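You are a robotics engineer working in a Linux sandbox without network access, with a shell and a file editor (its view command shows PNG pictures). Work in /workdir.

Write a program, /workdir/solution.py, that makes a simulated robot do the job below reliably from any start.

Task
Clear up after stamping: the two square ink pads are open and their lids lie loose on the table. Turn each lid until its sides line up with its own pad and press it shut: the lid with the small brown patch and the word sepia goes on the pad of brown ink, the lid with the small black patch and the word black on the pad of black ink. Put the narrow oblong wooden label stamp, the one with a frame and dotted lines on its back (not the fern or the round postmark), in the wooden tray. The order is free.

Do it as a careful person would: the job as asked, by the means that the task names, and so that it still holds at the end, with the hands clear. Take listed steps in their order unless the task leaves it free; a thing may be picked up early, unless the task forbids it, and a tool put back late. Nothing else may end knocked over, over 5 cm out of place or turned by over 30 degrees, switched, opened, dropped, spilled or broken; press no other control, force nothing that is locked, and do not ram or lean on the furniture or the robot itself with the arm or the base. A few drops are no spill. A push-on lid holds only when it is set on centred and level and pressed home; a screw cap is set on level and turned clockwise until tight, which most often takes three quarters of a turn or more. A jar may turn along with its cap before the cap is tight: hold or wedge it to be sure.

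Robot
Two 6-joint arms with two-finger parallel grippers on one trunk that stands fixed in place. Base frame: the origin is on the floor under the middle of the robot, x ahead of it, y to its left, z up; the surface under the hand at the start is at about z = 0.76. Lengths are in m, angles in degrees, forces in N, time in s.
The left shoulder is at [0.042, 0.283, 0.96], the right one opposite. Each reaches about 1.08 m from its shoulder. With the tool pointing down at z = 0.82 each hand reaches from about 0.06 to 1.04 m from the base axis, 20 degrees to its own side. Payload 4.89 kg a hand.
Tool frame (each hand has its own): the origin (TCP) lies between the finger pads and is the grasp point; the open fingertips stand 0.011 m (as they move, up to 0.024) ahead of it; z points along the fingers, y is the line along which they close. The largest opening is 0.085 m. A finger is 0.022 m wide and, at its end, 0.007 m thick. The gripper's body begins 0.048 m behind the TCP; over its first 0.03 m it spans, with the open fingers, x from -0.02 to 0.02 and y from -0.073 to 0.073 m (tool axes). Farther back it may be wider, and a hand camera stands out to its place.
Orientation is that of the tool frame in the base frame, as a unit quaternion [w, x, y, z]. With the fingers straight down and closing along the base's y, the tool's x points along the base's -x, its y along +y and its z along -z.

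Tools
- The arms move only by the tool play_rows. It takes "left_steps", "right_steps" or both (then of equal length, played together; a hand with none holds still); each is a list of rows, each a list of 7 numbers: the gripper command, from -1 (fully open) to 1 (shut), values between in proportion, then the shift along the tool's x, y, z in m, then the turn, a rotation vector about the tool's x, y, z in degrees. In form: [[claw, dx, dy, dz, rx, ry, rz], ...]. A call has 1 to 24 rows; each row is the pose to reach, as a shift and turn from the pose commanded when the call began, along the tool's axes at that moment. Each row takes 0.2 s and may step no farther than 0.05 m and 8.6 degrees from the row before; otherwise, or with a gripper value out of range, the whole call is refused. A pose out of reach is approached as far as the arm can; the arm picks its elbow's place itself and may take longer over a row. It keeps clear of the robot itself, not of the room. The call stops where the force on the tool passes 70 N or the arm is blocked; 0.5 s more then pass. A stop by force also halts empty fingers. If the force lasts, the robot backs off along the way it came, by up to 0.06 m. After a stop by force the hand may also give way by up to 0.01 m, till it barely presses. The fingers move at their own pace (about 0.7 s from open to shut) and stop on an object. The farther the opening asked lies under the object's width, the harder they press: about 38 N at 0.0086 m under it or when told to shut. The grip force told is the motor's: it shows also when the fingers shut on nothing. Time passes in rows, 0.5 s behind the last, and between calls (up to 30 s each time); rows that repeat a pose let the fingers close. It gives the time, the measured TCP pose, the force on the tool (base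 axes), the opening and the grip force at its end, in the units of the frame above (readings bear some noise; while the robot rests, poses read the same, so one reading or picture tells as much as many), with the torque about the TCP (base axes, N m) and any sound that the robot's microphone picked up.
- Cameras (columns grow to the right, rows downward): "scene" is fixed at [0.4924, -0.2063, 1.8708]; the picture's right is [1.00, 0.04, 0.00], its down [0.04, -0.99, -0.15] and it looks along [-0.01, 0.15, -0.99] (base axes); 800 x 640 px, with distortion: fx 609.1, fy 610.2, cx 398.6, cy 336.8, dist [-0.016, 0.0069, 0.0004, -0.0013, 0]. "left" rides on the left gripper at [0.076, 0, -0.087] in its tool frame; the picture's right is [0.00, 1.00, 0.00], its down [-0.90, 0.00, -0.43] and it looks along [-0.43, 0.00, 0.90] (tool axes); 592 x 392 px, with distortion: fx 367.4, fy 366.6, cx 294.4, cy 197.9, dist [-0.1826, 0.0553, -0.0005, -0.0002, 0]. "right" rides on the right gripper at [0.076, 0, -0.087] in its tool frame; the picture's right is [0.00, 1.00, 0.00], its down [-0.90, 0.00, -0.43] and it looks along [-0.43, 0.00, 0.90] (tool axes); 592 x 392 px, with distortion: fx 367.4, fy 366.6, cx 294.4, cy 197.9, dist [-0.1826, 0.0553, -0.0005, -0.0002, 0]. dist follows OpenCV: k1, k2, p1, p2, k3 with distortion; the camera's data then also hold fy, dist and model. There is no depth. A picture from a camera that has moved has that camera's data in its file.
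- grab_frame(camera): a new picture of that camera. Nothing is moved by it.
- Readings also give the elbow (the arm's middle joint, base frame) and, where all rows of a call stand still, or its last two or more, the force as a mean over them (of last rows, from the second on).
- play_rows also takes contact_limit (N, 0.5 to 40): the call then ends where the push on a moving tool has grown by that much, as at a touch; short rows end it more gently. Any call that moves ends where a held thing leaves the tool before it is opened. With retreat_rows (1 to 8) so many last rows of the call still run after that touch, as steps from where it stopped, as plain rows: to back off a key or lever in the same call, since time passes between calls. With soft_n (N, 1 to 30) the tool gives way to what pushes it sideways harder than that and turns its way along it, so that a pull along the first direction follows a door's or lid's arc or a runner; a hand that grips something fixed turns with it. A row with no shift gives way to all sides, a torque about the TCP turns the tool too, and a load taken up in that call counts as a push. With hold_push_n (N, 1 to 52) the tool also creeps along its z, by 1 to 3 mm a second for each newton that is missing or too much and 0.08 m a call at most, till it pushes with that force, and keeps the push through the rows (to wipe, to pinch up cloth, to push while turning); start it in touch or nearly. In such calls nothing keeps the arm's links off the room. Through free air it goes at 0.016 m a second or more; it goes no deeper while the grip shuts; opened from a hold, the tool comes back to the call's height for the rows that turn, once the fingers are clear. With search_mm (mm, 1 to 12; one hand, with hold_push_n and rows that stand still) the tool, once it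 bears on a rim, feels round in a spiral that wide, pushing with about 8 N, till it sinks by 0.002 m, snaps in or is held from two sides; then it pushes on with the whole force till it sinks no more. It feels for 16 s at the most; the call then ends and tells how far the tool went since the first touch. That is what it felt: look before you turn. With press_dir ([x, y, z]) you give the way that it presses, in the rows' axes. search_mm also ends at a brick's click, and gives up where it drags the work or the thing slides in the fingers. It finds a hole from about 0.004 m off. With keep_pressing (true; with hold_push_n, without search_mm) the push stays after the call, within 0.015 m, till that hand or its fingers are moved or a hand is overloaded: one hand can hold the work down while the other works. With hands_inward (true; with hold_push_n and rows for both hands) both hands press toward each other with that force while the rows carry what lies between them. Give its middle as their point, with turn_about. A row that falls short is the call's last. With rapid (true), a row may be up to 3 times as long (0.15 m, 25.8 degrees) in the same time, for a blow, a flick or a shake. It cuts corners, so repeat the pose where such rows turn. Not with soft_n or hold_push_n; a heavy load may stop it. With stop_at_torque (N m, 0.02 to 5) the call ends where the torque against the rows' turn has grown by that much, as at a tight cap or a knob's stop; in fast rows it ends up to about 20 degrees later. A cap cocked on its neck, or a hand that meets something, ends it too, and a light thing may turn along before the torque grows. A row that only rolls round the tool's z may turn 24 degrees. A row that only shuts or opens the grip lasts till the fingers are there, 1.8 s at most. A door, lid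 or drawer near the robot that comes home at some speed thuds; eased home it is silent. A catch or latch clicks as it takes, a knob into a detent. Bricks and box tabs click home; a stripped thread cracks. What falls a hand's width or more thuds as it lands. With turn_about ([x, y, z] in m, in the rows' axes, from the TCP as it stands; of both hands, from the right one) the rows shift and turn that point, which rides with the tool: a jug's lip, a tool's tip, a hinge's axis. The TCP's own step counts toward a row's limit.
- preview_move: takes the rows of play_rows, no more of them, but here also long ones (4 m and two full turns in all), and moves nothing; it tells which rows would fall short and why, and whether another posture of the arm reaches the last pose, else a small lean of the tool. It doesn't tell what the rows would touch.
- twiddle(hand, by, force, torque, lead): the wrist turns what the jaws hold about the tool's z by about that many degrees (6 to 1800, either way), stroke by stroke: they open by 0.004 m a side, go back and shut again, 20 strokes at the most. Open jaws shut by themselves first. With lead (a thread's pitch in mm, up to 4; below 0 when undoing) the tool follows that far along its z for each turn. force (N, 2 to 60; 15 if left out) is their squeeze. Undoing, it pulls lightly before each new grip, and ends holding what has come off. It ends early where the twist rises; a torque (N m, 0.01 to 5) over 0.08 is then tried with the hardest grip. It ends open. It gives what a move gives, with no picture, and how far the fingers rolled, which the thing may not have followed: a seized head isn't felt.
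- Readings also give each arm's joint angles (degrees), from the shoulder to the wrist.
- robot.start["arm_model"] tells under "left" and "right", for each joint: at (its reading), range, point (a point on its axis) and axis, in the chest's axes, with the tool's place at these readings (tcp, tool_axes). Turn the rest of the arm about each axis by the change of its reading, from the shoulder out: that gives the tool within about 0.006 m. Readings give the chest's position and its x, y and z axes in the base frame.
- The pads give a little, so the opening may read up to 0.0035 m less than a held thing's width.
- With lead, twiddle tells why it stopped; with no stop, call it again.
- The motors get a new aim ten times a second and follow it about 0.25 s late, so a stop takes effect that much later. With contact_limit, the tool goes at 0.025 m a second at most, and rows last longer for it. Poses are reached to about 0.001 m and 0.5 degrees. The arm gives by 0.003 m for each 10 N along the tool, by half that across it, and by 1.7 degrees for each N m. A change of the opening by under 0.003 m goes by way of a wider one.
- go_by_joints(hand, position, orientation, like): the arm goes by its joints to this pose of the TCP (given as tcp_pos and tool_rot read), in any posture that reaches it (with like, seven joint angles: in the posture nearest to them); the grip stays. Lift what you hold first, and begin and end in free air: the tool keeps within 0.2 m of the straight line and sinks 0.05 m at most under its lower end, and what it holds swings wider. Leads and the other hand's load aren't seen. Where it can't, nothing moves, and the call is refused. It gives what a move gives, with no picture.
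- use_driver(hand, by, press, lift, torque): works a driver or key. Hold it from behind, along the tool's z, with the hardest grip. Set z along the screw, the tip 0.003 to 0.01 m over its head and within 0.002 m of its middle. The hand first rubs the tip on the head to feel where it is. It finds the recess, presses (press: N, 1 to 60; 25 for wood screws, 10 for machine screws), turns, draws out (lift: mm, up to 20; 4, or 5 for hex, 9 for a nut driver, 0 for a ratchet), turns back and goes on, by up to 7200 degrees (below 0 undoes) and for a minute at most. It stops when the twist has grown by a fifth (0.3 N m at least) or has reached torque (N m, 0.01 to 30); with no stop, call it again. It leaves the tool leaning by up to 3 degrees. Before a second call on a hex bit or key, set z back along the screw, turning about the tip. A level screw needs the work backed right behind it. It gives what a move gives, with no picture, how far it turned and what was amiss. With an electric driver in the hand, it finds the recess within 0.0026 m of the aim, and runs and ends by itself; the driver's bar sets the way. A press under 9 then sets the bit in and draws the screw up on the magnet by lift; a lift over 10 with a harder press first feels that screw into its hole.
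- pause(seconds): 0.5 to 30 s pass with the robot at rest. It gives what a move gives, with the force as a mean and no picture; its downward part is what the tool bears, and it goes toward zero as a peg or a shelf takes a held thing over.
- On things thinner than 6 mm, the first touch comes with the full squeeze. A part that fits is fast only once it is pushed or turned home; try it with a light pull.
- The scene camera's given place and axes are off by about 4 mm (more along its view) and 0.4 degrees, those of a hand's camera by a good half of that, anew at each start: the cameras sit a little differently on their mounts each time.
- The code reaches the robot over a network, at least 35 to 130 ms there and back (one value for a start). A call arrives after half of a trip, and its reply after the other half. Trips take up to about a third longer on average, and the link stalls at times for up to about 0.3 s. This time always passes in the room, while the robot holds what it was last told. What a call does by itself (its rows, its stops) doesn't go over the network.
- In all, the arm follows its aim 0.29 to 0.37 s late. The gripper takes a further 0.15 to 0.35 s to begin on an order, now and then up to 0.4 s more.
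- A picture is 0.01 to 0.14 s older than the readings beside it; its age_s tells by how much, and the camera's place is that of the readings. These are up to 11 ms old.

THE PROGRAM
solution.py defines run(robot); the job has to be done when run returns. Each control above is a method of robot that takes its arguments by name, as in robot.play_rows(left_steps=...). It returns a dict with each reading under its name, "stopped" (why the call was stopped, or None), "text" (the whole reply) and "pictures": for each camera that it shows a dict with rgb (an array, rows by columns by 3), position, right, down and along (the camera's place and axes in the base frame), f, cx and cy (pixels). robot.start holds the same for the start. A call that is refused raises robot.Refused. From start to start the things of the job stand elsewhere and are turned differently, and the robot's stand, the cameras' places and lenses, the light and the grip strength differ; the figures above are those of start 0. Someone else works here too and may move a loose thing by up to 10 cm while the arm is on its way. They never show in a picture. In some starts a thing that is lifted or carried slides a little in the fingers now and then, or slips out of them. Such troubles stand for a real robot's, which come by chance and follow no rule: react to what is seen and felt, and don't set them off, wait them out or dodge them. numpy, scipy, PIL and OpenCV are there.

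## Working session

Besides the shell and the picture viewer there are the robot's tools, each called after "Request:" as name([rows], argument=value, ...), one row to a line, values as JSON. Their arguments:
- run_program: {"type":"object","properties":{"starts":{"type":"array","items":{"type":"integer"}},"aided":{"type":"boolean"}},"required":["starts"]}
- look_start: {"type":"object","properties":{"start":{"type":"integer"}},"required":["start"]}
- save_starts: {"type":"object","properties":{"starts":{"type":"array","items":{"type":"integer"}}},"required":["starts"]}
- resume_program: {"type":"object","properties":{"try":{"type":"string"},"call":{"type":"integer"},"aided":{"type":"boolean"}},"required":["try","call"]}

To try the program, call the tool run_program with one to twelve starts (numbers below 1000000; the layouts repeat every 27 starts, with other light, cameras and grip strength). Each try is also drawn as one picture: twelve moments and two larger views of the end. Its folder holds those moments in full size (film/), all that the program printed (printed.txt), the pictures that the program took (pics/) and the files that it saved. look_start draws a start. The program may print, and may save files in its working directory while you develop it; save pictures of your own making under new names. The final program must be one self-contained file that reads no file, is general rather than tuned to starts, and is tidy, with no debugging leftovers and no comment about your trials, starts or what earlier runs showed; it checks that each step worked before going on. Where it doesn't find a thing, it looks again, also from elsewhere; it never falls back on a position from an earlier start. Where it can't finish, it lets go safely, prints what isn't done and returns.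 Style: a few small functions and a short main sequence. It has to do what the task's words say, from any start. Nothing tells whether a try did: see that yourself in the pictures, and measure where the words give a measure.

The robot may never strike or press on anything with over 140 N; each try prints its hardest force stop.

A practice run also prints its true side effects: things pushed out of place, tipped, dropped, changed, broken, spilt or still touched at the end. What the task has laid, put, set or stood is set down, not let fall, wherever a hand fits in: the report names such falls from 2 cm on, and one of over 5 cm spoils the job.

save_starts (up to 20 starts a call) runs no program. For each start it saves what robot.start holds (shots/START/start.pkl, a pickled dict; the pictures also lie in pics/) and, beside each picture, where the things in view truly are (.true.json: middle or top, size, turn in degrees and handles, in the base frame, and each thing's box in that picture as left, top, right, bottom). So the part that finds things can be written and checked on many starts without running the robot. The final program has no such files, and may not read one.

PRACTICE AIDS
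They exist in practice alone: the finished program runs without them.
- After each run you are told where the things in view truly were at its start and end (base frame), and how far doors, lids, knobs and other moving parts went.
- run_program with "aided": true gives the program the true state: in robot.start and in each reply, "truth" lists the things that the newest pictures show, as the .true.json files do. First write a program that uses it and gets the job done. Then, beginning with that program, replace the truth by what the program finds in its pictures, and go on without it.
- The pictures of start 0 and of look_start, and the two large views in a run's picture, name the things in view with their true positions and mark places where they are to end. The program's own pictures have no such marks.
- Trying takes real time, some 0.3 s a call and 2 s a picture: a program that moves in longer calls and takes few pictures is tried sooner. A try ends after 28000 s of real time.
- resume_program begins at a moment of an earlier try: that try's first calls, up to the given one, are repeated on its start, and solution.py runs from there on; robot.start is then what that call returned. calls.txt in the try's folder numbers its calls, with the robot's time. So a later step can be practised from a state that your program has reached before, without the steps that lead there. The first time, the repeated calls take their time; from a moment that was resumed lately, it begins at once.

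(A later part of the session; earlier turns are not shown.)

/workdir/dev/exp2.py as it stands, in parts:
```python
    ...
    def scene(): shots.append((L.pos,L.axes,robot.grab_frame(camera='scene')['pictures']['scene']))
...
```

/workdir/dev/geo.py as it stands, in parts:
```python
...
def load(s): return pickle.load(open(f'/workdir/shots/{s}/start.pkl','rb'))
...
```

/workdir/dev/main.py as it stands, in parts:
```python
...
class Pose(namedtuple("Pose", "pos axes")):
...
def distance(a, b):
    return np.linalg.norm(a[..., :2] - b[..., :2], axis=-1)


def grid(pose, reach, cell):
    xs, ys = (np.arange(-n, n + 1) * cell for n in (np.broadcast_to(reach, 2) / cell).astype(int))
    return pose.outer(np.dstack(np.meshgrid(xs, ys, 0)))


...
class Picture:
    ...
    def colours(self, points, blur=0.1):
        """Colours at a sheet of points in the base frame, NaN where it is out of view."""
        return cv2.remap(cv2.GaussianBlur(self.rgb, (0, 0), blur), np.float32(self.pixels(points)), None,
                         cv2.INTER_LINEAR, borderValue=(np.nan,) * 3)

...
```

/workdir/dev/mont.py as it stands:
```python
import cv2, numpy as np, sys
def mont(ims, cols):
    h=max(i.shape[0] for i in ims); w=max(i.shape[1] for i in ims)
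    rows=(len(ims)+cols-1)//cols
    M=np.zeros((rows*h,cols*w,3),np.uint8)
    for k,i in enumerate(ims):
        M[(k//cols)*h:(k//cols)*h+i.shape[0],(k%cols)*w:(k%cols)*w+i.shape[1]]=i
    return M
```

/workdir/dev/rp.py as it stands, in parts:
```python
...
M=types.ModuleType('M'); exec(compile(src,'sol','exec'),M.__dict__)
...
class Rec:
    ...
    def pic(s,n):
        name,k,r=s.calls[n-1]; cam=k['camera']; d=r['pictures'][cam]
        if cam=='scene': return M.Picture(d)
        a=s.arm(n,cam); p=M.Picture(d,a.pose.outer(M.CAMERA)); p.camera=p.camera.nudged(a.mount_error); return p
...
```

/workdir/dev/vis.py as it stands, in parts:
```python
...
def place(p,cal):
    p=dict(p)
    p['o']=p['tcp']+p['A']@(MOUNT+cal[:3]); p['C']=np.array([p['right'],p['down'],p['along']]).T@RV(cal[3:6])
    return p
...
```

```bash
cd /workdir/dev; cat dbg.py; echo -------; cat h1.py; echo -------; cat h1run.py; echo ------; cat rp.py; echo -----; cat summ.py; echo ----; cat ends.py; ls ../runs | tail -40
```

```text
import pickle, time, zlib, traceback
LOG=[]; ROBOT=None; VERBOSE=False
def fmt(a):
    if isinstance(a,Pose):
        e=Rotation.from_matrix(a.axes).as_euler('ZYX',degrees=True); return '(%.4f %.4f %.4f | %.1f %.1f %.1f)'%(*a.pos,*e)
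    if isinstance(a,np.ndarray): return np.array2string(a,precision=4,suppress_small=True,max_line_width=200)
    if isinstance(a,(float,np.floating)): return '%.3f'%a
    if isinstance(a,tuple): return '('+' '.join(map(fmt,a))+')'
    return str(a)
def log(*a):
    line=f'[{len(ROBOT.calls) if ROBOT else 0}] '+' '.join(map(fmt,a)); LOG.append(line)
    if ROBOT is None or VERBOSE or a[0] in ('TROUBLE','CRASH'): print(line[:260] if ROBOT is None or VERBOSE else line.replace('the arm was stopped: stopped in ','')[:75])
class Recorder:
    def __init__(s,robot): s.robot=robot; s.start=robot.start; s.calls=[]; s.Refused=robot.Refused
    def __getattr__(s,name):
        def call(**k):
            r=getattr(s.robot,name)(**k); s.calls.append((name,k,dict(r)))
            if name!='grab_frame' and (r.get('stopped') or r.get('heard')): log('reply',str(r.get('stopped'))[:70],r.get('heard'))
            return r
        return call
CARRIES=[]; _co=Transfer.carry_over
def _carry(self,pose):
    CARRIES.append(dict(n=len(ROBOT.calls),side=self.arm.side,key=self.key,cloud=self.cloud,hold=tuple(self.hold),width=self.width,arm=tuple(self.arm.pose),pose=tuple(pose),source=tuple(self.source))); return _co(self,pose)
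Transfer.carry_over=_carry
_run=run
def run(robot):
    global ROBOT
    ROBOT=Recorder(robot); t0=time.time()
    try: _run(ROBOT)
    except Exception: log('CRASH'); print(traceback.format_exc()[-900:])
    log('end',time.time()-t0,time.process_time())
    if not VERBOSE:
        pickle.dump(CARRIES,open('carries.pkl','wb')); open('log.txt','w').write('\n'.join(LOG)+'\n'); pickle.dump((dict(robot.start),ROBOT.calls),open('rec.pkl','wb'))
-------

# ---- practice harness: put the stamp into other postures ----
def h_roll(arm, top, size, angle, dest=None, dz=0.0, flip=False):
    """top: pose of the top face (x = roll axis, falls toward +y). Returns the new top pose and size."""
    k = Kind("x", np.array(size), None, 0, 0, None)
    best=None
    for q, lean in ((1, 35), (3, 35), (1, 35-angle), (3, 35-angle)):
        hold, width = grasp(k, q, lean, 0)
        c = top.pos - size[2] / 2 * UP
        hc = size[2]/2*np.cos(np.radians(angle)) + size[1]/2*np.sin(np.radians(angle))
        for yaw in (0,45,-45,90,-90,135,-135,180):
            ax = turn(yaw*UP) @ top.axes @ turn([-angle, 0, 0])
            c2 = np.r_[(c if dest is None else dest)[:2], TABLE + dz + hc]
            tg = Pose(c2 + ax[:, 2] * size[2] / 2, ax)
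            a, b = top * hold, tg * hold
            if -b.axes[2,2] > 0.6 and b.axes[2,0]>-0.6 and all(arm.reaches(p) for p in (a, b, a.shifted(0.1*UP), b.shifted(0.1*UP))):
                best = best or (a, b, width, c2, turn(yaw*UP)@top.axes)
    if not best and flip: return h_roll(arm, top*Pose(ORIGIN, turn(180*UP)), size, angle, dest, dz)
    a, b, width, c2, ax = best
    arm.move(a.shifted(0.12*UP)); arm.grip(width + PLAY); arm.move(a.shifted(0.03*UP)); arm.feel(a, 8); arm.grip(width - SQUEEZE)
    print('gap', arm.gap)
    arm.move(a.shifted(0.06*UP), b.shifted(0.06*UP), b.shifted(0.02*UP)); arm.feel(b.shifted(-0.01*UP), 5); arm.grip(width + PLAY)
    arm.move(arm.pose.shifted(0.12*UP)); arm.grip(OPEN)
    return Pose(np.r_[c2[:2] + 0.004*ax[:2,1], TABLE + dz + size[1]], ax), (size[0], size[2], size[1])
def h_views(arm, at, tag):
    for d in ((0,0,0),(0.05,0.04,0)):
        arm.move(*viewpoints(arm, [np.r_[at[:2], TABLE]+d], 0.4)); arm.look()
        t=[t for t in ROBOT.calls[-1][2].get('truth',{}).get('things',[]) if 'label' in t['name']] if isinstance(ROBOT.calls[-1][2].get('truth'),dict) else [t for t in ROBOT.calls[-1][2].get('truth',[]) if 'label' in t['name']]
        log('view', tag, [(x['centre'],x['yaw'],x['tilt']) for x in t])
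-------
def truth(arm):
    arm.look(); T=ROBOT.calls[-1][2]['truth']; T=T['things'] if isinstance(T,dict) else T
    return [(x['centre'],x['yaw'],x['tilt']) for x in T if 'label' in x['name']]
def _run(robot):
    left, arm = Arm(robot, "left"), Arm(robot, "right")
    park(left)
    attempt(lambda: stow_stamp(arm), "first")
    tray = find(arm, TRAY); home = np.array([0.3, 0.0 if tray.pos[1] > -0.3 else -0.08, 0])
    for tag, dest, dz in (('side', tray.pos, 0.004), ('back', home, 0), ('end', tray.pos, 0.004), ('end', home, 0), ('back', tray.pos, 0.004)):
        try:
            top = find(arm, STAMP).shifted(0.004*UP); size = tuple(STAMP.size)
            if tag == 'end':
                top, size = h_roll(arm, top*Pose(ORIGIN, turn(90*UP)), (0.034, 0.056, 0.025), 84, dest, dz, True)
            else:
                top, size = h_roll(arm, top, size, 72, dest, dz, True)
                if tag == 'back': top, size = h_roll(arm, top, size, 72, dest, dz)
        except Exception as e:
            print('harness', tag, repr(e)[:60]); arm.move(arm.pose.shifted(0.1*UP)); arm.grip(OPEN); continue
        arm.last_seen[STAMP.name, None] = top
        arm.move(*viewpoints(arm, [np.r_[top.pos[:2], TABLE]], 0.4)); t = truth(arm); print(len(ROBOT.calls), tag, t); log('view', tag, t)
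        attempt(lambda: stow_stamp(arm), tag); print('   ->', truth(arm))
------
"""offline helpers on a recorded run"""
import pickle, numpy as np, cv2, itertools, re
src=open('/workdir/dev/main.py').read()+open('/workdir/dev/dbg.py').read()
import types
M=types.ModuleType('M'); exec(compile(src,'sol','exec'),M.__dict__)
from mont import mont
np.set_printoptions(precision=4, suppress=True, linewidth=170)
class Rec:
    def __init__(s,name):
        s.start,s.calls=pickle.load(open(f'/workdir/runs/{name}/rec.pkl','rb')); s.log=open(f'/workdir/runs/{name}/log.txt').read()
        m=re.search(r'\[(\d+)\] calibrated \[([^\]]*)\]',s.log); s.cal_at=int(m[1]) if m else 1e9; s.cal=np.array(m[2].split(),float)[:6] if m else np.zeros(6)
    def arm(s,n,side):
        a=M.Arm(s,side)
        for name,k,r in s.calls[:n]:
            if name!='grab_frame': a.read(r)
        if side=='left' and n>s.cal_at: a.mount_error=s.cal
        return a
    def pic(s,n):
        name,k,r=s.calls[n-1]; cam=k['camera']; d=r['pictures'][cam]
        if cam=='scene': return M.Picture(d)
        a=s.arm(n,cam); p=M.Picture(d,a.pose.outer(M.CAMERA)); p.camera=p.camera.nudged(a.mount_error); return p
    def frames(s,a=0,b=10**6): return [i+1 for i,c in enumerate(s.calls) if c[0]=='grab_frame' and a<=i+1<=b]
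    def im(s,n):
        im=s.pic(n).data['rgb'][...,::-1].copy(); cv2.putText(im,str(n),(5,22),0,0.8,(0,255,0),2); return im
def show(tops,c=(0.65,0.05),half=(0.37,0.245),res=0.00125):
    W,H=int(2*half[0]/res),int(2*half[1]/res); im=np.full((H,W,3),40,np.uint8)
    for p in tops[np.argsort(tops[:,2])]:
        col=cv2.applyColorMap(np.uint8([[np.sqrt(np.clip((p[2]-0.76)/0.17,0,1))*255]]),cv2.COLORMAP_TURBO)[0,0].tolist()
        u,v=int((p[0]-c[0]+half[0])/res),int((c[1]+half[1]-p[1])/res); cv2.rectangle(im,(u-1,v-1),(u+1,v+1),col,-1)
    return im
def rescan(R,fr):
    pics=[R.pic(n) for n in fr]
    for p in pics: p.rgb[235:, :190] = p.rgb[235:, -190:] = np.nan
    a=[R.arm(n,R.calls[n-1][1]['camera']) for n in fr]
    def stop(p,a):
        ray=a.pose.axes@M.turn([0,-19.5,0])[:,2]; return p.camera.pos+ray*(0.76-p.camera.pos[2])/ray[2]
    tops=np.concatenate([M.raised_points(*pics[k-1:k+2],stop(pics[k],a[k])) for k in range(1,len(pics)-1)])
    cells,counts=np.unique(np.round(tops/0.005),axis=0,return_counts=True)
    return cells[counts>5]*0.005
-----
import sys,glob,re,os
for d in sorted(glob.glob(f'/workdir/runs/{sys.argv[1]}_*'),key=lambda d:int(d.split('start')[-1])):
    L=open(d+'/log.txt').read(); f=lambda p:re.findall(p,L)
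    print(os.path.basename(d),'cal',[x.split()[-1] for x in f(r'calibrated.*')],'plan',f(r'plan \d+ \((.*)\)'),'carry',f(r'carry (.*)'))
    print('    pressed',[re.sub(r'\s+',' ',x) for x in f(r'pressed (.*?\])')],'result',f(r'result (.*)'))
    for x in f(r'(\[\d+\]) hold change \((.*?)\)'):
        v=[float(t) for t in x[1].replace('|','').split()]
        if max(map(abs,v[:3]))>0.003 or max(map(abs,v[3:]))>3: print('    hold',*x)
----
"""the two last lid pictures and the last stamp picture of every run of a batch"""
import sys,glob,os
from rp import *
rows=[]
for d in sorted(glob.glob(f'/workdir/runs/{sys.argv[1]}_*'),key=lambda d:int(d.split('start')[-1])):
    R=Rec(os.path.basename(d)); ims=[]
    for n in [int(x) for x in re.findall(r'\[(\d+)\] result',R.log)][-2:]:
        p=R.pic(n); m=re.findall(r'\[%d\] fit lid \(([-\d. ]+)\|'%n,R.log); c=np.array(m[-1].split(),float)
        ims.append(p.colours(M.grid(M.Pose(c,M.LEVEL),0.07,0.0009))[::-1])
    m=re.findall(r'\[(\d+)\] match label stamp [\d.]+ \(([-\d. ]+)\|',R.log)[-1]
    ims.append(R.pic(int(m[0])).colours(M.grid(M.Pose(np.array(m[1].split(),float),M.LEVEL),0.14,0.0018))[::-1])
    im=np.hstack([np.uint8(np.nan_to_num(i))[...,::-1] for i in ims]).copy(); cv2.putText(im,os.path.basename(d)[4:],(3,14),0,0.5,(0,255,0),1); rows.append(im)
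cv2.imwrite('m0.png',mont(rows,3))
013_start43
013_start44
013_start45
013_start47
013_start48
013_start50
013_start52
013_start53
013_start56
014_start42
015_start54
015_start55
015_start59
015_start60
015_start64
015_start66
015_start69
015_start74
015_start75
015_start76
015_start77
015_start83
016_start105
016_start107
016_start76
016_start77
016_start83
016_start85
016_start88
016_start90
016_start92
016_start94
016_start97
016_start99
017_start60
017_start67
017_start73
018_start81
018_start82
018_start88
```

```bash
cd /workdir/dev; diff main_016.py main.py
```

```text
129c129,130
< Kind = namedtuple("Kind", "name size shade period least_match face")
---
> # roll: how far a tumbled stamp is tipped toward its own y, so that it settles on its next face.
> Kind = namedtuple("Kind", "name size shade period least_match face roll", defaults=(None, 0))
132,133c133,136
< STAMP = Kind("label stamp", np.array([0.056, 0.034, 0.025]), stamp_shade, 180, 0.36, None)
< TRAY = Kind("tray", np.array([0.26, 0.15, 0.022]), tray_shade, 180, 0.38, None)
---
> STAMP = Kind("label stamp", np.array([0.056, 0.034, 0.025]), stamp_shade, 180, 0.36)
> TRAY = Kind("tray", np.array([0.26, 0.15, 0.022]), tray_shade, 180, 0.38)
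> UPTURNED, ON_SIDE, ON_END = (STAMP._replace(size=STAMP.size[order], roll=70)
>                              for order in ([0, 1, 2], [0, 2, 1], [1, 2, 0]))
211c214
<     return pose if np.mean(abs(result.fun) < 0.7) > 0.85 else None
---
>     return pose if np.mean(abs(result.fun) < 0.7) > 0.8 else None
234a238,253
> def rubber_patch(picture, place):
>     """The pose, length and width of the patch of a stamp's red rubber nearest to the place, or None."""
>     points = grid(Pose(np.r_[place[:2], TABLE + 0.03], LEVEL), 0.18, 0.001)
>     red, green, blue = np.moveaxis(np.nan_to_num(picture.colours(points, 0.7)) + 5, 2, 0)
>     count, labels = cv2.connectedComponents(np.uint8(red / green * np.minimum(1, blue / green) > 1.3))
>     patches = []
>     for spots in (points[labels == label] for label in range(1, count)):
>         if len(spots) > 40:
>             spreads, axes = np.linalg.eigh(np.cov(spots[:, :2].T))
>             width, length = np.sqrt(12 * abs(spreads))
>             log("patch", spots.mean(0), length, width, heading(axes[:, 1]))
>             if 0.024 < length < 0.064 and width < length - 0.013:
>                 patches.append((Pose(spots.mean(0), turn(heading(axes[:, 1]) * UP)), length, width))
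>     return min(patches, key=lambda patch: distance(patch[0].pos, place), default=None)
> 
> 
317c336,337
<         return (0.17 - leeway < span < 0.803 + leeway and abs(roll) < 168 + 1000 * leeway
---
>         lowest = pose.pos[2] + (HAND * pose.axes[2]).min(1).sum(1).min()
>         return (0.17 - leeway < span < 0.803 + leeway and abs(roll) < 168 + 1000 * leeway and lowest > TABLE + 0.014
350c370,371
<         if self.held and self.gap < self.held - 0.006:
---
>         lost = "left the tool" in str(reply["stopped"])
>         if self.held and (lost or self.gap < self.held - 0.006):
353c374
<         return reply["stopped"]
---
>         return None if lost else reply["stopped"]
365c386
<             if miss > 0.01:
---
>             if miss > max(0.01, tolerance):
408c429
<     arm.move(*viewpoints(arm, [np.r_[place[:2], TABLE]], 0.4))
---
>     arm.move(*viewpoints(arm, [np.r_[place[:2], TABLE]], 0.4), tolerance=0.03)
434a456,474
> def find_tumbled(arm):
>     """How and where the stamp lies if it has tumbled over near where the hand left it, else None."""
>     last = arm.last_seen.get((STAMP.name, None))
>     patch = last and not spot(arm, STAMP, None, last.pos) and rubber_patch(arm.look(), last.pos)
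>     if not patch:
>         return None
>     rubber, views = patch[0], []
>     for pose in viewpoints(arm, rubber.outer([(0, -0.06, 0), (0, 0.06, 0)]), 0.36):
>         arm.move(pose, tolerance=0.03)
>         views.append(rubber_patch(arm.look(), rubber.pos))
>     require(all(views), "the tumbled stamp was lost from sight")
>     (first, length, width), (second, _, other_width) = views
>     kind = UPTURNED if min(width, other_width) > 0.022 else ON_SIDE if length > 0.043 else ON_END
>     axes = rubber.axes @ turn(180 * (width > other_width) * UP)  # y is the side from which more rubber shows
>     middle = (first.pos + second.pos) / 2 - (0 if kind is UPTURNED else 0.013) * axes[:, 1]
>     log("tumbled", kind.size, Pose(middle, axes))
>     return kind, Pose(np.r_[middle[:2], TABLE + 0.003 + kind.size[2]], axes)
> 
> 
483a524,529
> def resting(kind, floor):
>     """The pose in which the thing is set down on this spot of a floor."""
>     axes = floor.axes @ turn([-kind.roll, 0, 0])
>     return Pose(floor.pos + abs(axes[2]) @ kind.size / 2 * UP + kind.size[2] / 2 * axes[:, 2], axes)
> 
> 
527c573
<         poses = approach(arm, place * hold)
---
>         poses = approach(arm, place * hold) if arm.reaches(place * hold) else [place * hold]
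533,534c579,581
<     for lean, offset in itertools.product(range(-40, 26, 5), (-0.2, 0, 0.2)):
<         grasps = [grasp(kind, quarter, lean, offset) for quarter in range(4)]
---
>     alike = [(1,), (3,)] if kind.roll else [range(4)]
>     for lean, offset, quarters in itertools.product(range(-40, 26, 5), (-0.2, 0, 0.2), alike):
>         grasps = [grasp(kind, quarter, lean, offset) for quarter in quarters]
570c617,618
<         self.source = confirm(arm.look(), kind, self.source)
---
>         if not kind.roll:
>             self.source = confirm(arm.look(), kind, self.source)
693,695c741,745
<     floor = find(arm, TRAY).shifted((TRAY_FLOOR + STAMP.size[2] - TRAY.size[2]) * UP)
<     targets = [floor.shifted(along * floor.axes[:, 0]) for along in (0, -0.05, 0.05)]
<     transfer = Transfer(arm, STAMP, None, find(arm, STAMP), targets)
---
>     floor = find(arm, TRAY).shifted((TRAY_FLOOR - TRAY.size[2]) * UP)
>     kind, stamp = find_tumbled(arm) or (STAMP, find(arm, STAMP))
>     targets = [resting(kind, floor * Pose(np.array([along, 0, 0]), turn(yaw * UP)))
>                for along in (0, -0.05, 0.05) for yaw in (range(0, 360, 90) if kind.roll else [0])]
>     transfer = Transfer(arm, kind, None, stamp, targets)
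696a747
>     require(kind is not UPTURNED, "the stamp still lies on its side")
```

```bash
cd /workdir/dev; for s in 81 82 88; do echo == $s; cat ../runs/018_start$s/printed.txt | head -40; grep -E "view|patch|tumbled|TROUBLE|plan|confirm" ../runs/018_start$s/log.txt | cut -c1-170 | head -60; done
```

```text
== 81
[29] TROUBLE the label stamp has been moved
gap 0.056
93 side [([0.353, -0.314, 0.781], -144.0, 90)]
[102] TROUBLE the tumbled stamp was lost from sight
[111] TROUBLE the tumbled stamp was lost from sight
[120] TROUBLE the tumbled stamp was lost from sight
[129] TROUBLE the tumbled stamp was lost from sight
[138] TROUBLE the tumbled stamp was lost from sight
[147] TROUBLE the tumbled stamp was lost from sight
[156] TROUBLE the tumbled stamp was lost from sight
[165] TROUBLE the tumbled stamp was lost from sight
[174] TROUBLE the tumbled stamp was lost from sight
[183] TROUBLE the tumbled stamp was lost from sight
Not done: side (the tumbled stamp was lost from sight).
   -> [([0.353, -0.314, 0.781], -144.0, 90)]
harness back Trouble('the label stamp was not found')
harness end Trouble('the label stamp was not found')
harness end Trouble('the label stamp was not found')
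harness back Trouble('the label stamp was not found')
[22] plan 42 (-5 0 0.012 0.032)
[26] confirm 0.157 (0.3394 -0.1197 0.7820 | 78.0 0.0 0.0)
[29] TROUBLE the label stamp has been moved
[53] plan 42 (-5 0 0.011 0.028)
[58] confirm 0.753 (0.3627 -0.0572 0.7880 | 174.0 0.0 0.0)
[93] view side [([0.353, -0.314, 0.781], -144.0, 90)]
[98] patch [ 0.36   -0.3215  0.79  ] 0.044 0.002 -144.187
[102] patch [ 0.3603 -0.3225  0.79  ] 0.048 0.007 -144.083
[102] TROUBLE the tumbled stamp was lost from sight
[107] patch [ 0.3591 -0.3221  0.79  ] 0.044 0.002 -144.012
[111] patch [ 0.3602 -0.323   0.79  ] 0.047 0.007 -143.689
[111] TROUBLE the tumbled stamp was lost from sight
[116] patch [ 0.3599 -0.3217  0.79  ] 0.040 0.002 -143.670
[120] patch [ 0.3603 -0.3228  0.79  ] 0.048 0.007 -144.062
[120] TROUBLE the tumbled stamp was lost from sight
[125] patch [ 0.3583 -0.3227  0.79  ] 0.041 0.002 -143.904
[129] patch [ 0.3598 -0.323   0.79  ] 0.048 0.007 -144.146
[129] TROUBLE the tumbled stamp was lost from sight
[134] patch [ 0.3583 -0.3226  0.79  ] 0.041 0.002 -144.264
[138] patch [ 0.3601 -0.323   0.79  ] 0.047 0.007 -143.933
[138] TROUBLE the tumbled stamp was lost from sight
[143] patch [ 0.3575 -0.3236  0.79  ] 0.037 0.001 -144.010
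[147] patch [ 0.3602 -0.3227  0.79  ] 0.047 0.007 -143.800
[147] TROUBLE the tumbled stamp was lost from sight
[152] patch [ 0.3589 -0.3225  0.79  ] 0.042 0.002 -144.128
[156] patch [ 0.36   -0.3227  0.79  ] 0.048 0.007 -144.260
[156] TROUBLE the tumbled stamp was lost from sight
[161] patch [ 0.3601 -0.3216  0.79  ] 0.042 0.002 -143.847
[165] patch [ 0.36   -0.3231  0.79  ] 0.048 0.007 -144.083
[165] TROUBLE the tumbled stamp was lost from sight
[170] patch [ 0.3575 -0.3231  0.79  ] 0.040 0.002 -144.107
[174] patch [ 0.36   -0.3229  0.79  ] 0.047 0.007 -144.034
[174] TROUBLE the tumbled stamp was lost from sight
[179] patch [ 0.3594 -0.322   0.79  ] 0.042 0.002 -143.936
[183] patch [ 0.3599 -0.3232  0.79  ] 0.048 0.007 -143.973
[183] TROUBLE the tumbled stamp was lost from sight
== 82
gap 0.056
62 side [([0.35, -0.368, 0.781], -159.0, 90)]
[93] TROUBLE row 8 (right hand): the arm was blocked; the commanded pose is
[114] TROUBLE the label stamp has been moved
[135] TROUBLE the label stamp has been moved
[156] TROUBLE the label stamp has been moved
[177] TROUBLE the label stamp has been moved
   -> [([0.346, -0.37, 0.776], -114.0, 0)]
gap 0.0561
gap 0.0563
241 back [([0.304, -0.081, 0.772], -114.0, 180)]
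[281] TROUBLE row 8 (right hand): the arm was blocked; the commanded pose i
[298] TROUBLE there is no room for the hand at the label stamp or where it 
[315] TROUBLE there is no room for the hand at the label stamp or where it 
[332] TROUBLE there is no room for the hand at the label stamp or where it 
[349] TROUBLE there is no room for the hand at the label stamp or where it 
[366] TROUBLE there is no room for the hand at the label stamp or where it 
[383] TROUBLE there is no room for the hand at the label stamp or where it 
[400] TROUBLE there is no room for the hand at the label stamp or where it 
[417] TROUBLE there is no room for the hand at the label stamp or where it 
[434] TROUBLE there is no room for the hand at the label stamp or where it 
Not done: back (there is no room for the hand at the label stamp or where it goes).
   -> [([0.348, -0.372, 0.781], -113.0, 90)]
harness end Trouble('the label stamp was not found')
harness end Trouble('the label stamp was not found')
harness back Trouble('the label stamp was not found')
[24] plan 42 (-5 0 0.094 0.028)
[28] confirm 0.733 (0.3873 -0.0733 0.7820 | 42.0 0.0 0.0)
[62] view side [([0.35, -0.368, 0.781], -159.0, 90)]
[67] patch [ 0.3526 -0.3795  0.79  ] 0.047 0.003 -159.251
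[69] patch [ 0.3537 -0.38    0.79  ] 0.043 0.003 -159.327
[71] patch [ 0.3536 -0.3805  0.79  ] 0.047 0.006 -159.486
[71] tumbled [0.056 0.025 0.034] (0.3491 -0.3681 0.7900 | -159.3 0.0 0.0)
[79] plan 12 (10 0.200 0.037 0.029)
[93] TROUBLE the arm was stopped: stopped in row 8 (right hand): the arm was blocked; the commanded pose is now the measured one
[107] plan 42 (-5 0 0.030 0.033)
[111] confirm 0.430 (0.3502 -0.3739 0.7880 | 66.0 0.0 0.0)
[114] TROUBLE the label stamp has been moved
[128] plan 42 (-5 0 0.028 0.034)
[132] confirm 0.429 (0.3506 -0.3740 0.7880 | 66.0 0.0 0.0)
[135] TROUBLE the label stamp has been moved
[149] plan 42 (-5 0 0.047 0.041)
[153] confirm 0.407 (0.3514 -0.3741 0.7880 | 66.0 0.0 0.0)
[156] TROUBLE the label stamp has been moved
[170] plan 42 (-5 0 0.046 0.041)
[174] confirm 0.417 (0.3503 -0.3734 0.7880 | 66.0 0.0 0.0)
[177] TROUBLE the label stamp has been moved
[191] plan 42 (-5 0 0.044 0.039)
[195] confirm 0.485 (0.3506 -0.3740 0.7880 | 66.0 0.0 0.0)
[241] view back [([0.304, -0.081, 0.772], -114.0, 180)]
[246] patch [ 0.3033 -0.0803  0.79  ] 0.050 0.029 65.461
[248] patch [ 0.3043 -0.0812  0.79  ] 0.050 0.029 65.291
[248] patch [ 0.1955 -0.0332  0.79  ] 0.008 0.006 158.880
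[250] patch [ 0.3024 -0.0803  0.79  ] 0.050 0.029 65.613
[250] tumbled [0.056 0.034 0.025] (0.3034 -0.0807 0.7900 | -114.5 0.0 0.0)
[266] plan 20 (10 0.200 0.092 0.036)
[281] TROUBLE the arm was stopped: stopped in row 8 (right hand): the arm was blocked; the commanded pose is now the measured one
[286] patch [ 0.3588 -0.3779  0.79  ] 0.047 0.003 67.343
[288] patch [ 0.3599 -0.3776  0.79  ] 0.048 0.006 66.730
[290] patch [ 0.3591 -0.3782  0.79  ] 0.044 0.003 67.338
[290] tumbled [0.056 0.025 0.034] (0.3475 -0.3729 0.7900 | -112.7 0.0 0.0)
[298] TROUBLE there is no room for the hand at the label stamp or where it goes
[303] patch [ 0.3587 -0.3778  0.79  ] 0.046 0.004 67.107
[305] patch [ 0.3599 -0.3779  0.79  ] 0.048 0.006 66.916
[307] patch [ 0.3591 -0.378   0.79  ] 0.045 0.003 67.050
[307] tumbled [0.056 0.025 0.034] (0.3475 -0.3729 0.7900 | -112.9 0.0 0.0)
[315] TROUBLE there is no room for the hand at the label stamp or where it goes
[320] patch [ 0.3587 -0.3781  0.79  ] 0.046 0.003 66.703
[322] patch [ 0.3597 -0.3783  0.79  ] 0.048 0.007 67.155
[324] patch [ 0.359  -0.3783  0.79  ] 0.044 0.003 66.977
[324] tumbled [0.056 0.025 0.034] (0.3474 -0.3732 0.7900 | -113.3 0.0 0.0)
[332] TROUBLE there is no room for the hand at the label stamp or where it goes
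[337] patch [ 0.3586 -0.378   0.79  ] 0.046 0.003 67.015
[339] patch [ 0.3598 -0.3777  0.79  ] 0.048 0.007 66.750
[341] patch [ 0.359  -0.3781  0.79  ] 0.044 0.003 67.141
[341] tumbled [0.056 0.025 0.034] (0.3474 -0.3728 0.7900 | -113.0 0.0 0.0)
[349] TROUBLE there is no room for the hand at the label stamp or where it goes
[354] patch [ 0.3585 -0.3781  0.79  ] 0.046 0.003 66.943
[356] patch [ 0.3596 -0.3777  0.79  ] 0.048 0.007 66.719
[358] patch [ 0.3584 -0.3792  0.79  ] 0.043 0.003 67.286
[358] tumbled [0.056 0.025 0.034] (0.3471 -0.3734 0.7900 | -113.1 0.0 0.0)
[366] TROUBLE there is no room for the hand at the label stamp or where it goes
[371] patch [ 0.3584 -0.3782  0.79  ] 0.046 0.003 67.044
[373] patch [ 0.3596 -0.3777  0.79  ] 0.048 0.007 66.762
[375] patch [ 0.3587 -0.3785  0.79  ] 0.044 0.003 67.185
[375] tumbled [0.056 0.025 0.034] (0.3472 -0.3730 0.7900 | -113.0 0.0 0.0)
== 88
gap 0.0561
67 side [([0.373, -0.304, 0.781], -149.0, 90)]
   -> [([0.366, -0.289, 0.776], 165.0, 0)]
gap 0.0562
gap 0.0561
134 back [([0.301, 0.001, 0.772], 164.0, 180)]
[177] TROUBLE the stamp still lies on its side
   -> [([0.367, -0.291, 0.776], -15.0, 0)]
gap 0.0341
230 end [([0.367, -0.295, 0.792], -60.0, 90)]
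[239] TROUBLE the tumbled stamp was lost from sight
[270] TROUBLE the label stamp was not found
[279] TROUBLE the tumbled stamp was lost from sight
[288] TROUBLE the tumbled stamp was lost from sight
[297] TROUBLE the tumbled stamp was lost from sight
[306] TROUBLE the tumbled stamp was lost from sight
[315] TROUBLE the tumbled stamp was lost from sight
[324] TROUBLE the tumbled stamp was lost from sight
[333] TROUBLE the tumbled stamp was lost from sight
[342] TROUBLE the tumbled stamp was lost from sight
Not done: end (the tumbled stamp was lost from sight).
   -> [([0.367, -0.295, 0.792], -60.0, 90)]
harness end Trouble('the arm could not get there')
[372] CRASH
(arm, kind, ink, place)
  File "solution.py", line 429, in spot
    arm.move(*viewpoints(arm, [np.r_[place[:2], TABLE]], 0.4), tolerance=0.03)
    ~~~~~~~~^^^^^^^^^^^^^^^^^^^^^^^^^^^^^^^^^^^^^^^^^^^^^^^^^^^^^^^^^^^^^^^^^^
  File "solution.py", line 388, in move
    raise Trouble("the arm could not get there")
<run_path>.Trouble: the arm could not get there

During handling of the above exception, another exception occurred:

Traceback (most recent call last):
  File "solution.py", line 819, in run
    try: _run(ROBOT)
         ~~~~^^^^^^^
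  File "solution.py", line 870, in _run
    print('harness', tag, repr(e)[:60]); arm.move(arm.pose.shifted(0.1*UP)); arm.grip(OPEN); continue
[28] plan 42 (-5 0 0.058 0.025)
[32] confirm 0.751 (0.3380 0.0681 0.7850 | 6.0 0.0 0.0)
[67] view side [([0.373, -0.304, 0.781], -149.0, 90)]
[72] patch [ 0.3647 -0.2921  0.79  ] 0.044 0.003 -149.270
[74] patch [ 0.3634 -0.2917  0.79  ] 0.047 0.007 -149.245
[76] patch [ 0.3643 -0.2916  0.79  ] 0.041 0.002 -149.294
[76] tumbled [0.056 0.025 0.034] (0.3705 -0.3028 0.7900 | 30.7 0.0 0.0)
[84] plan 20 (10 0.200 0.044 0.036)
[134] view back [([0.301, 0.001, 0.772], 164.0, 180)]
[139] patch [0.3011 0.0045 0.79  ] 0.050 0.028 163.760
[141] patch [0.3015 0.006  0.79  ] 0.050 0.028 164.011
[143] patch [0.301  0.0036 0.79  ] 0.050 0.029 163.044
[143] tumbled [0.056 0.034 0.025] (0.3013 0.0048 0.7900 | 163.8 0.0 0.0)
[161] plan 20 (10 0.200 0.012 0.025)
[177] TROUBLE the stamp still lies on its side
[182] patch [ 0.3689 -0.2836  0.79  ] 0.041 0.002 165.142
[184] patch [ 0.3693 -0.2836  0.79  ] 0.047 0.006 164.952
[186] patch [ 0.368  -0.2834  0.79  ] 0.038 0.002 165.015
[186] tumbled [0.056 0.025 0.034] (0.3653 -0.2961 0.7900 | -14.9 0.0 0.0)
[194] plan 4 (10 0.200 0.066 0.032)
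[230] view end [([0.367, -0.295, 0.792], -60.0, 90)]
[235] patch [ 0.3735 -0.304   0.79  ] 0.024 0.002 -149.733
[237] patch [ 0.3746 -0.307   0.79  ] 0.021 0.002 -149.724
[239] patch [ 0.3722 -0.301   0.79  ] 0.028 0.009 -150.014
[239] TROUBLE the tumbled stamp was lost from sight
[244] patch [ 0.3726 -0.3035  0.79  ] 0.023 0.002 -149.704
[270] TROUBLE the label stamp was not found
[275] patch [ 0.3691 -0.3061  0.79  ] 0.024 0.002 -149.184
[277] patch [ 0.3715 -0.3097  0.79  ] 0.021 0.002 -148.998
[279] patch [ 0.3685 -0.3044  0.79  ] 0.028 0.010 -147.525
[279] TROUBLE the tumbled stamp was lost from sight
[284] patch [ 0.3701 -0.3069  0.79  ] 0.025 0.002 -149.324
[286] patch [ 0.3727 -0.3111  0.79  ] 0.021 0.002 -150.430
[288] patch [ 0.3689 -0.3061  0.79  ] 0.028 0.011 -148.105
[288] TROUBLE the tumbled stamp was lost from sight
[293] patch [ 0.3709 -0.3078  0.79  ] 0.026 0.002 -149.300
[295] patch [ 0.3738 -0.3117  0.79  ] 0.022 0.002 -149.595
[297] patch [ 0.3706 -0.3068  0.79  ] 0.028 0.012 -148.617
[297] TROUBLE the tumbled stamp was lost from sight
[302] patch [ 0.3717 -0.3089  0.79  ] 0.025 0.003 -149.175
[304] patch [ 0.3746 -0.3119  0.79  ] 0.023 0.002 -149.666
[306] patch [ 0.372  -0.3075  0.79  ] 0.028 0.012 -148.204
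[306] TROUBLE the tumbled stamp was lost from sight
[311] patch [ 0.3735 -0.3084  0.79  ] 0.026 0.002 -149.701
[313] patch [ 0.3759 -0.3115  0.79  ] 0.022 0.002 -149.377
[315] patch [ 0.3736 -0.3068  0.79  ] 0.028 0.013 -149.194
[315] TROUBLE the tumbled stamp was lost from sight
[320] patch [ 0.3744 -0.3077  0.79  ] 0.026 0.002 -149.291
[322] patch [ 0.3774 -0.3104  0.79  ] 0.022 0.002 -149.982
[324] patch [ 0.3741 -0.3063  0.79  ] 0.028 0.012 -150.657
[324] TROUBLE the tumbled stamp was lost from sight
[329] patch [ 0.3751 -0.3071  0.79  ] 0.025 0.002 -149.671
[331] patch [ 0.3765 -0.3109  0.79  ] 0.021 0.002 -149.250
[333] patch [ 0.3736 -0.3064  0.79  ] 0.028 0.012 -150.580
[333] TROUBLE the tumbled stamp was lost from sight
[338] patch [ 0.3751 -0.3069  0.79  ] 0.026 0.003 -149.439
[340] patch [ 0.3764 -0.3112  0.79  ] 0.023 0.002 -149.792
[342] patch [ 0.3741 -0.3061  0.79  ] 0.028 0.012 -151.273
[342] TROUBLE the tumbled stamp was lost from sight
```

```bash
cd /workdir/dev; python - <<'E'
import pickle
T=pickle.load(open('tumbled.pkl','rb'))
print(type(T),len(T))
for t in (T if isinstance(T,list) else T.items()):
    print([type(x).__name__ if not isinstance(x,(str,int,float,list,tuple)) else (x if len(str(x))<120 else type(x).__name__) for x in t])
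E
```

```text
<class 'list'> 19
['dict', 'tuple', 'ndarray', 78.0, 90]
['dict', 'tuple', 'ndarray', 78.0, 90]
['dict', 'tuple', 'ndarray', 133.0, 180]
['dict', 'tuple', 'ndarray', 133.0, 180]
['dict', 'tuple', 'ndarray', 133.0, 180]
['dict', 'tuple', 'ndarray', 133.0, 180]
['dict', 'tuple', 'ndarray', -32.0, 90]
['dict', 'tuple', 'ndarray', -32.0, 90]
['dict', 'tuple', 'ndarray', -33.0, 180]
['dict', 'tuple', 'ndarray', -33.0, 180]
['dict', 'tuple', 'ndarray', -33.0, 90]
['dict', 'tuple', 'ndarray', -33.0, 90]
['dict', 'tuple', 'ndarray', -33.0, 0]
['dict', 'tuple', 'ndarray', -33.0, 0]
['dict', 'tuple', 'ndarray', -121, 90]
['dict', 'tuple', 'ndarray', -121, 90]
['dict', 'tuple', 'ndarray', -121, 90]
['dict', 'tuple', 'ndarray', -121, 90]
['dict', 'tuple', 'ndarray', -121, 90]
```

```bash
cd /workdir/dev; cat > t15.py <<'E'
from rp import *
import sys
def patches(picture, place, f):
    points = M.grid(M.Pose(np.r_[place[:2], 0.79], M.LEVEL), 0.18, 0.001)
    red, green, blue = np.moveaxis(picture.colours(points, 0.7) + 5, 2, 0)
    redness = red / green * np.minimum(1, blue / green)
    med=np.nanmedian(redness)
    count, labels = cv2.connectedComponents(np.uint8(np.nan_to_num(redness) > f(med)))
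    out=[]
    for spots in (points[labels == label] for label in range(1, count)):
        if len(spots) > 30:
            spreads, axes = np.linalg.eigh(np.cov(spots[:, :2].T))
            width, length = np.sqrt(12 * abs(spreads))
            if 0.016<length<0.07 and width<length-0.012: out.append('d%.0f l%.0f w%.1f'%(1000*M.distance(spots.mean(0),np.array(place)),1000*length,1000*width))
    return round(float(med),2),out
cases=[]
for d,cam,c,yaw,tilt in pickle.load(open('tumbled.pkl','rb')):
    p=M.Picture(d); p.camera=M.Pose(*cam); cases.append((p,c,tilt))
for name,fr,c in (('018_start81',(98,100,102),[0.353,-0.314]),('018_start82',(67,69,71),[0.35,-0.368]),('018_start82',(246,248),[0.304,-0.081]),('018_start88',(182,184,186),[0.365,-0.296]),('018_start88',(235,237,239),[0.367,-0.295])):
    R=Rec(name)
    for n in fr: cases.append((R.pic(n),np.array(c),(name,n)))
for p,c,t in cases:
    print(t,*[patches(p,c,f)[k:] for k,f in ((0,lambda m:1.3),(1,lambda m:1.2*m),(1,lambda m:1.15*m))])
E
python t15.py
```

```text
90 (1.06, ['d14 l48 w4.0']) (['d14 l49 w4.3'],) (['d14 l49 w4.9'],)
90 (1.07, ['d15 l50 w6.5']) (['d15 l50 w6.7'],) (['d15 l51 w7.2'],)
180 (1.07, ['d2 l51 w28.9']) (['d2 l51 w29.0'],) (['d2 l51 w29.4'],)
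180 (1.07, ['d2 l50 w28.8']) (['d2 l50 w28.9'],) (['d2 l51 w29.6'],)
180 (1.07, ['d1 l51 w28.8']) (['d1 l51 w28.8'],) (['d2 l51 w29.3'],)
180 (1.07, ['d2 l50 w28.9']) (['d2 l51 w29.0'],) (['d2 l51 w29.4'],)
90 (1.06, ['d12 l46 w4.1']) (['d12 l47 w4.3'],) (['d13 l48 w5.1'],)
90 (1.07, ['d14 l48 w5.8']) (['d14 l49 w5.9'],) (['d14 l49 w6.7'],)
180 (1.07, ['d1 l50 w28.4']) (['d1 l50 w28.6'],) (['d1 l51 w29.2'],)
180 (1.07, ['d3 l50 w28.6']) (['d3 l50 w28.7'],) (['d3 l51 w29.3'],)
90 (1.07, ['d11 l48 w4.3']) (['d11 l48 w4.5'],) (['d11 l49 w5.2'],)
90 (1.07, ['d10 l46 w3.6']) (['d10 l45 w3.8'],) (['d10 l47 w4.5'],)
0 (1.06, []) ([],) ([],)
0 (1.07, []) ([],) ([],)
90 (1.05, ['d15 l47 w4.8']) (['d15 l48 w5.3'],) (['d15 l49 w6.0'],)
90 (1.06, ['d14 l51 w12.5']) (['d14 l51 w12.9'],) (['d14 l52 w13.7'],)
90 (1.05, ['d15 l45 w4.4']) (['d202 l23 w6.8', 'd15 l46 w5.0'],) (['d203 l24 w10.9', 'd15 l47 w5.5'],)
90 (1.05, ['d198 l23 w4.6', 'd14 l49 w7.8']) (['d199 l24 w7.3', 'd14 l50 w8.2'],) (['d203 l27 w14.2', 'd14 l51 w9.0'],)
90 (1.05, ['d16 l48 w4.5']) (['d16 l50 w4.9'],) (['d204 l26 w10.8', 'd16 l51 w5.6'],)
('018_start81', 98) (0.99, ['d10 l44 w1.9']) (['d10 l47 w3.4'],) (['d10 l48 w4.0'],)
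('018_start81', 100) (0.98, []) (['d11 l43 w2.7'],) (['d11 l46 w3.4', 'd169 l19 w6.7'],)
('018_start81', 102) (0.99, ['d11 l47 w7.2']) (['d11 l48 w8.3', 'd138 l19 w5.0'],) (['d11 l49 w8.8', 'd141 l29 w10.4'],)
('018_start82', 67) (1.1, ['d12 l47 w3.2']) (['d12 l46 w3.0'],) (['d12 l47 w3.6'],)
('018_start82', 69) (1.09, ['d13 l44 w3.1']) (['d13 l43 w2.9'],) (['d13 l45 w3.6'],)
('018_start82', 71) (1.09, ['d13 l47 w6.5']) (['d13 l47 w6.3'],) (['d13 l47 w6.9'],)
('018_start82', 246) (1.11, ['d1 l50 w29.1']) (['d1 l50 w28.8'],) (['d1 l51 w29.3'],)
('018_start82', 248) (1.1, ['d0 l50 w29.5']) (['d0 l50 w29.3'],) (['d0 l50 w29.8'],)
('018_start88', 182) (1.01, ['d13 l42 w2.1']) (['d13 l46 w3.0'],) (['d13 l47 w3.7'],)
('018_start88', 184) (1.02, ['d13 l47 w5.7']) (['d13 l48 w6.3'],) (['d13 l48 w6.9'],)
('018_start88', 186) (1.01, ['d13 l40 w1.7']) (['d13 l43 w2.9'],) (['d13 l45 w3.6'],)
('018_start88', 235) (1.02, ['d11 l25 w2.2']) (['d11 l27 w3.2'],) (['d11 l27 w3.8'],)
('018_start88', 237) (1.02, ['d14 l21 w2.0']) (['d14 l23 w2.9'],) (['d14 l25 w3.5'],)
('018_start88', 239) (1.01, ['d8 l28 w9.0']) (['d8 l29 w9.7'],) (['d8 l29 w10.4'],)
```

```bash
cd /workdir/dev; for b in 012 013 015 016; do for d in ../runs/${b}_*; do echo -n "$(basename $d) "; grep -oE "plan [0-9]+ \([^)]*\)" $d/log.txt | sed 's/plan//' | tr '\n' ' '; echo; done; done; python - <<'E'
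import json
T=json.load(open('/workdir/shots/0/scene.true.json')) if False else None
import glob
print(glob.glob('/workdir/shots/0/*')[:10], len(glob.glob('/workdir/shots/*')))
E
```

```text
012_start11  42 (-5 0 0.010 0.034)  42 (-5 0 0.010 0.031)  42 (-5 0 0.058 0.021)  37 (-15 -0.200 0.009 0.021) 
012_start12  33 (-25 -0.200 0.007 0.026)  42 (-5 0 0.015 0.021)  39 (-5 0 0.058 0.030)  39 (-5 0 0.001 0.030)  16 (-20 -0.200 0.134 0.014) 
012_start18  42 (-5 0 0.011 0.029)  42 (-5 0 0.057 0.029)  24 (-25 0 0.113 0.022) 
012_start19  42 (-5 0 0.009 0.026)  42 (0 0 0.055 0.014)  35 (-10 0 0.066 0.023) 
012_start23  42 (-5 0 0.049 0.026)  42 (-5 0 0.047 0.026)  42 (-5 0 0.011 0.033)  26 (10 0 0.051 0.014)  30 (-10 0 0.126 0.002) 
012_start24  42 (-5 0 0.013 0.025)  42 (-5 0 0.062 0.023)  42 (-25 -0.200 0.057 0.023) 
012_start3  42 (-5 0 0.056 0.025)  42 (-5 0 0.009 0.025)  26 (10 0 0.053 0.014)  7 (10 0 0.016 0.013) 
012_start4  42 (-5 0 0.010 0.028)  42 (-5 0 0.055 0.018)  37 (-5 0 0.134 0.022) 
012_start5  41 (-5 0 0.036 0.043)  42 (0 0 0.090 0.009)  4 (10 -0.200 0.135 0.013) 
012_start7  42 (-5 0 0.055 0.029)  39 (-10 0 0.080 0.017)  29 (-10 -0.200 0.135 0.015) 
012_start8  42 (-5 0 0.034 0.033)  27 (10 0 0.055 0.014)  23 (-20 -0.200 0.134 0.020)  23 (-15 -0.200 0.012 0.015) 
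012_start9  42 (-5 0 0.009 0.024)  42 (-5 0 0.062 0.029)  29 (-15 -0.200 0.126 0.020) 
013_start40  42 (-5 0 0.049 0.025)  42 (-5 0 0.057 0.028)  42 (-5 0 0.011 0.026)  33 (-5 0 0.060 0.033)  33 (-5 0 0.034 0.037)  17 (-20 -0.200 0.013 0.017)  17 (-20 -0.200 0.048 0.016)  17 (-25 -0.200 0.019 0.023) 
013_start41  42 (-5 0 0.020 0.023)  42 (-5 0 0.061 0.017)  42 (-15 -0.200 0.104 0.017) 
013_start42  42 (-5 0 0.067 0.032)  42 (-5 0 0.021 0.025)  42 (-5 0 0.003 0.031)  42 (-5 0 0.003 0.025)  42 (-5 0.200 0.011 0.027)  26 (10 0 0.053 0.012)  26 (-15 0 0.136 0.026) 
013_start43  42 (-5 0 0.061 0.028)  42 (-5 0 0.011 0.026)  30 (5 0 0.059 0.016)  35 (10 0 0.132 0.021) 
013_start44  42 (-5 0 0.040 0.028)  42 (-5 0 0.060 0.033)  42 (-5 0 0.130 0.025) 
013_start45  42 (-5 0 0.011 0.035)  42 (-5 0 0.064 0.033)  24 (-25 0 0.105 0.025) 
013_start47  42 (-5 0 0.012 0.029)  42 (-5 0 0.069 0.022)  35 (-10 0 0.141 0.025)  26 (10 0 0.023 0.030)  23 (10 0 0.024 0.030)  18 (10 0 0.024 0.030)  18 (10 0 0.021 0.030) 
013_start48 
013_start50  42 (-5 0 0.054 0.034)  27 (10 0 0.058 0.017)  30 (-10 0 0.137 0.004) 
013_start52  42 (-5 0 0.055 0.092)  41 (-5 0 0.068 0.030)  23 (-15 -0.200 0.136 0.012) 
013_start53  42 (-5 0 0.023 0.025)  32 (5 0 0.060 0.013)  35 (-5 -0.200 0.139 0.029) 
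013_start56  42 (-5 0 0.084 0.030)  42 (-5 0 0.054 0.028)  15 (-20 -0.200 0.101 0.017) 
015_start54  42 (-5 0 0.008 0.024)  23 (10 0 0.055 0.016)  22 (-10 -0.200 0.127 0.025) 
015_start55  42 (-5 0 0.072 0.028)  42 (-5 0 0.071 0.023)  39 (-5 0 0.060 0.031)  17 (-20 -0.200 0.095 0.025) 
015_start59  42 (-5 0 0.034 0.036)  42 (0 0 0.058 0.016)  5 (10 -0.200 0.108 0.021) 
015_start60  42 (-5 0 0.043 0.027)  23 (10 0 0.054 0.016)  10 (-30 0 0.039 0.026) 
015_start64  36 (-10 0 0.011 0.027)  42 (0 0 0.061 0.016)  15 (10 -0.200 0.113 0.022) 
015_start66  33 (-10 0 0.041 0.027)  39 (-5 0 0.058 0.032)  17 (-20 -0.200 0.133 0.025) 
015_start69  42 (-5 0 0.060 0.027)  27 (10 0 0.048 0.017)  27 (10 0 0.053 0.012)  26 (-15 0 0.012 0.027) 
015_start74  42 (-5 0 0.094 0.029)  42 (-5 0 0.058 0.023)  36 (-10 0 0.011 0.025) 
015_start75  42 (-5 0 0.024 0.031)  40 (-5 0 0.058 0.024)  17 (-25 -0.200 0.011 0.022) 
015_start76  42 (-5 0 0.017 0.023)  42 (-5 0 0.062 0.029)  42 (-5 0 0.057 0.027)  42 (-5 0 0.035 0.027)  16 (-15 -0.200 0.098 0.014)  7 (-10 -0.200 0.000 0.014)  11 (-10 -0.200 0.001 0.014)  8 (-20 -0.200 0.000 0.023)  11 (-15 -0.200 0.002 0.019) 
015_start77  42 (-5 0 0.058 0.033)  42 (-5 0 0.011 0.025)  42 (-5 0 0.011 0.026)  27 (10 0 0.053 0.016)  30 (-10 0 0.137 0.008)  30 (-10 0 0.025 0.002)  30 (-10 0 0.024 0.005)  30 (-10 0 0.024 0.007) 
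015_start83  42 (-5 0 0.012 0.028)  42 (-5 0 0.011 0.031)  42 (-5 0 0.058 0.028)  14 (-15 -0.200 0.011 0.013)  14 (-15 -0.200 0.106 0.014)  12 (-20 -0.200 0.013 0.012) 
016_start105  42 (-5 0 0.016 0.026)  42 (-5 -0.200 0.013 0.080)  42 (-5 0 0.057 0.025)  42 (-30 -0.200 0.048 0.023) 
016_start107  42 (-5 0 0.105 0.027)  42 (-5 0 0.011 0.029)  32 (5 0 0.056 0.017)  38 (-5 -0.200 0.011 0.029) 
016_start76  42 (-5 0 0.045 0.024)  42 (-5 0 0.057 0.026)  42 (-5 0 0.011 0.014)  16 (-15 -0.200 0.012 0.014)  17 (-20 -0.200 0.012 0.014) 
016_start77  42 (-5 0 0.063 0.031)  42 (-5 0 0.012 0.038)  26 (10 0 0.053 0.016)  30 (-10 0 0.140 0.007) 
016_start83  42 (-5 0 0.079 0.031)  42 (-5 0 0.057 0.028)  14 (-15 -0.200 0.012 0.013) 
016_start85  42 (-5 0 0.120 0.024)  42 (-5 0 0.065 0.019)  37 (-5 0 0.018 0.025) 
016_start88  42 (-5 0 0.180 0.025)  39 (-10 0 0.057 0.022)  29 (-10 -0.200 0.127 0.017) 
016_start90  42 (-5 -0.200 0.009 0.030)  42 (-5 0 0.060 0.031)  29 (-15 0 0.127 0.012) 
016_start92  42 (-25 -0.200 0.011 0.021)  42 (-5 0 0.058 0.023)  37 (-5 -0.200 0.101 0.022) 
016_start94  42 (-5 0 0.013 0.028)  34 (-5 0 0.061 0.033)  17 (-20 -0.200 0.012 0.023) 
016_start97  42 (-5 0 0.059 0.025)  42 (-5 0 0.011 0.024)  32 (5 0 0.056 0.016)  35 (10 -0.200 0.128 0.025)  35 (10 -0.200 0.012 0.022) 
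016_start99  42 (-5 0 0.011 0.068)  42 (-5 0 0.061 0.032)  25 (-20 0 0.102 0.027)  24 (-25 0 0.012 0.027) 
['/workdir/shots/0/start.pkl', '/workdir/shots/0/pics'] 40
```

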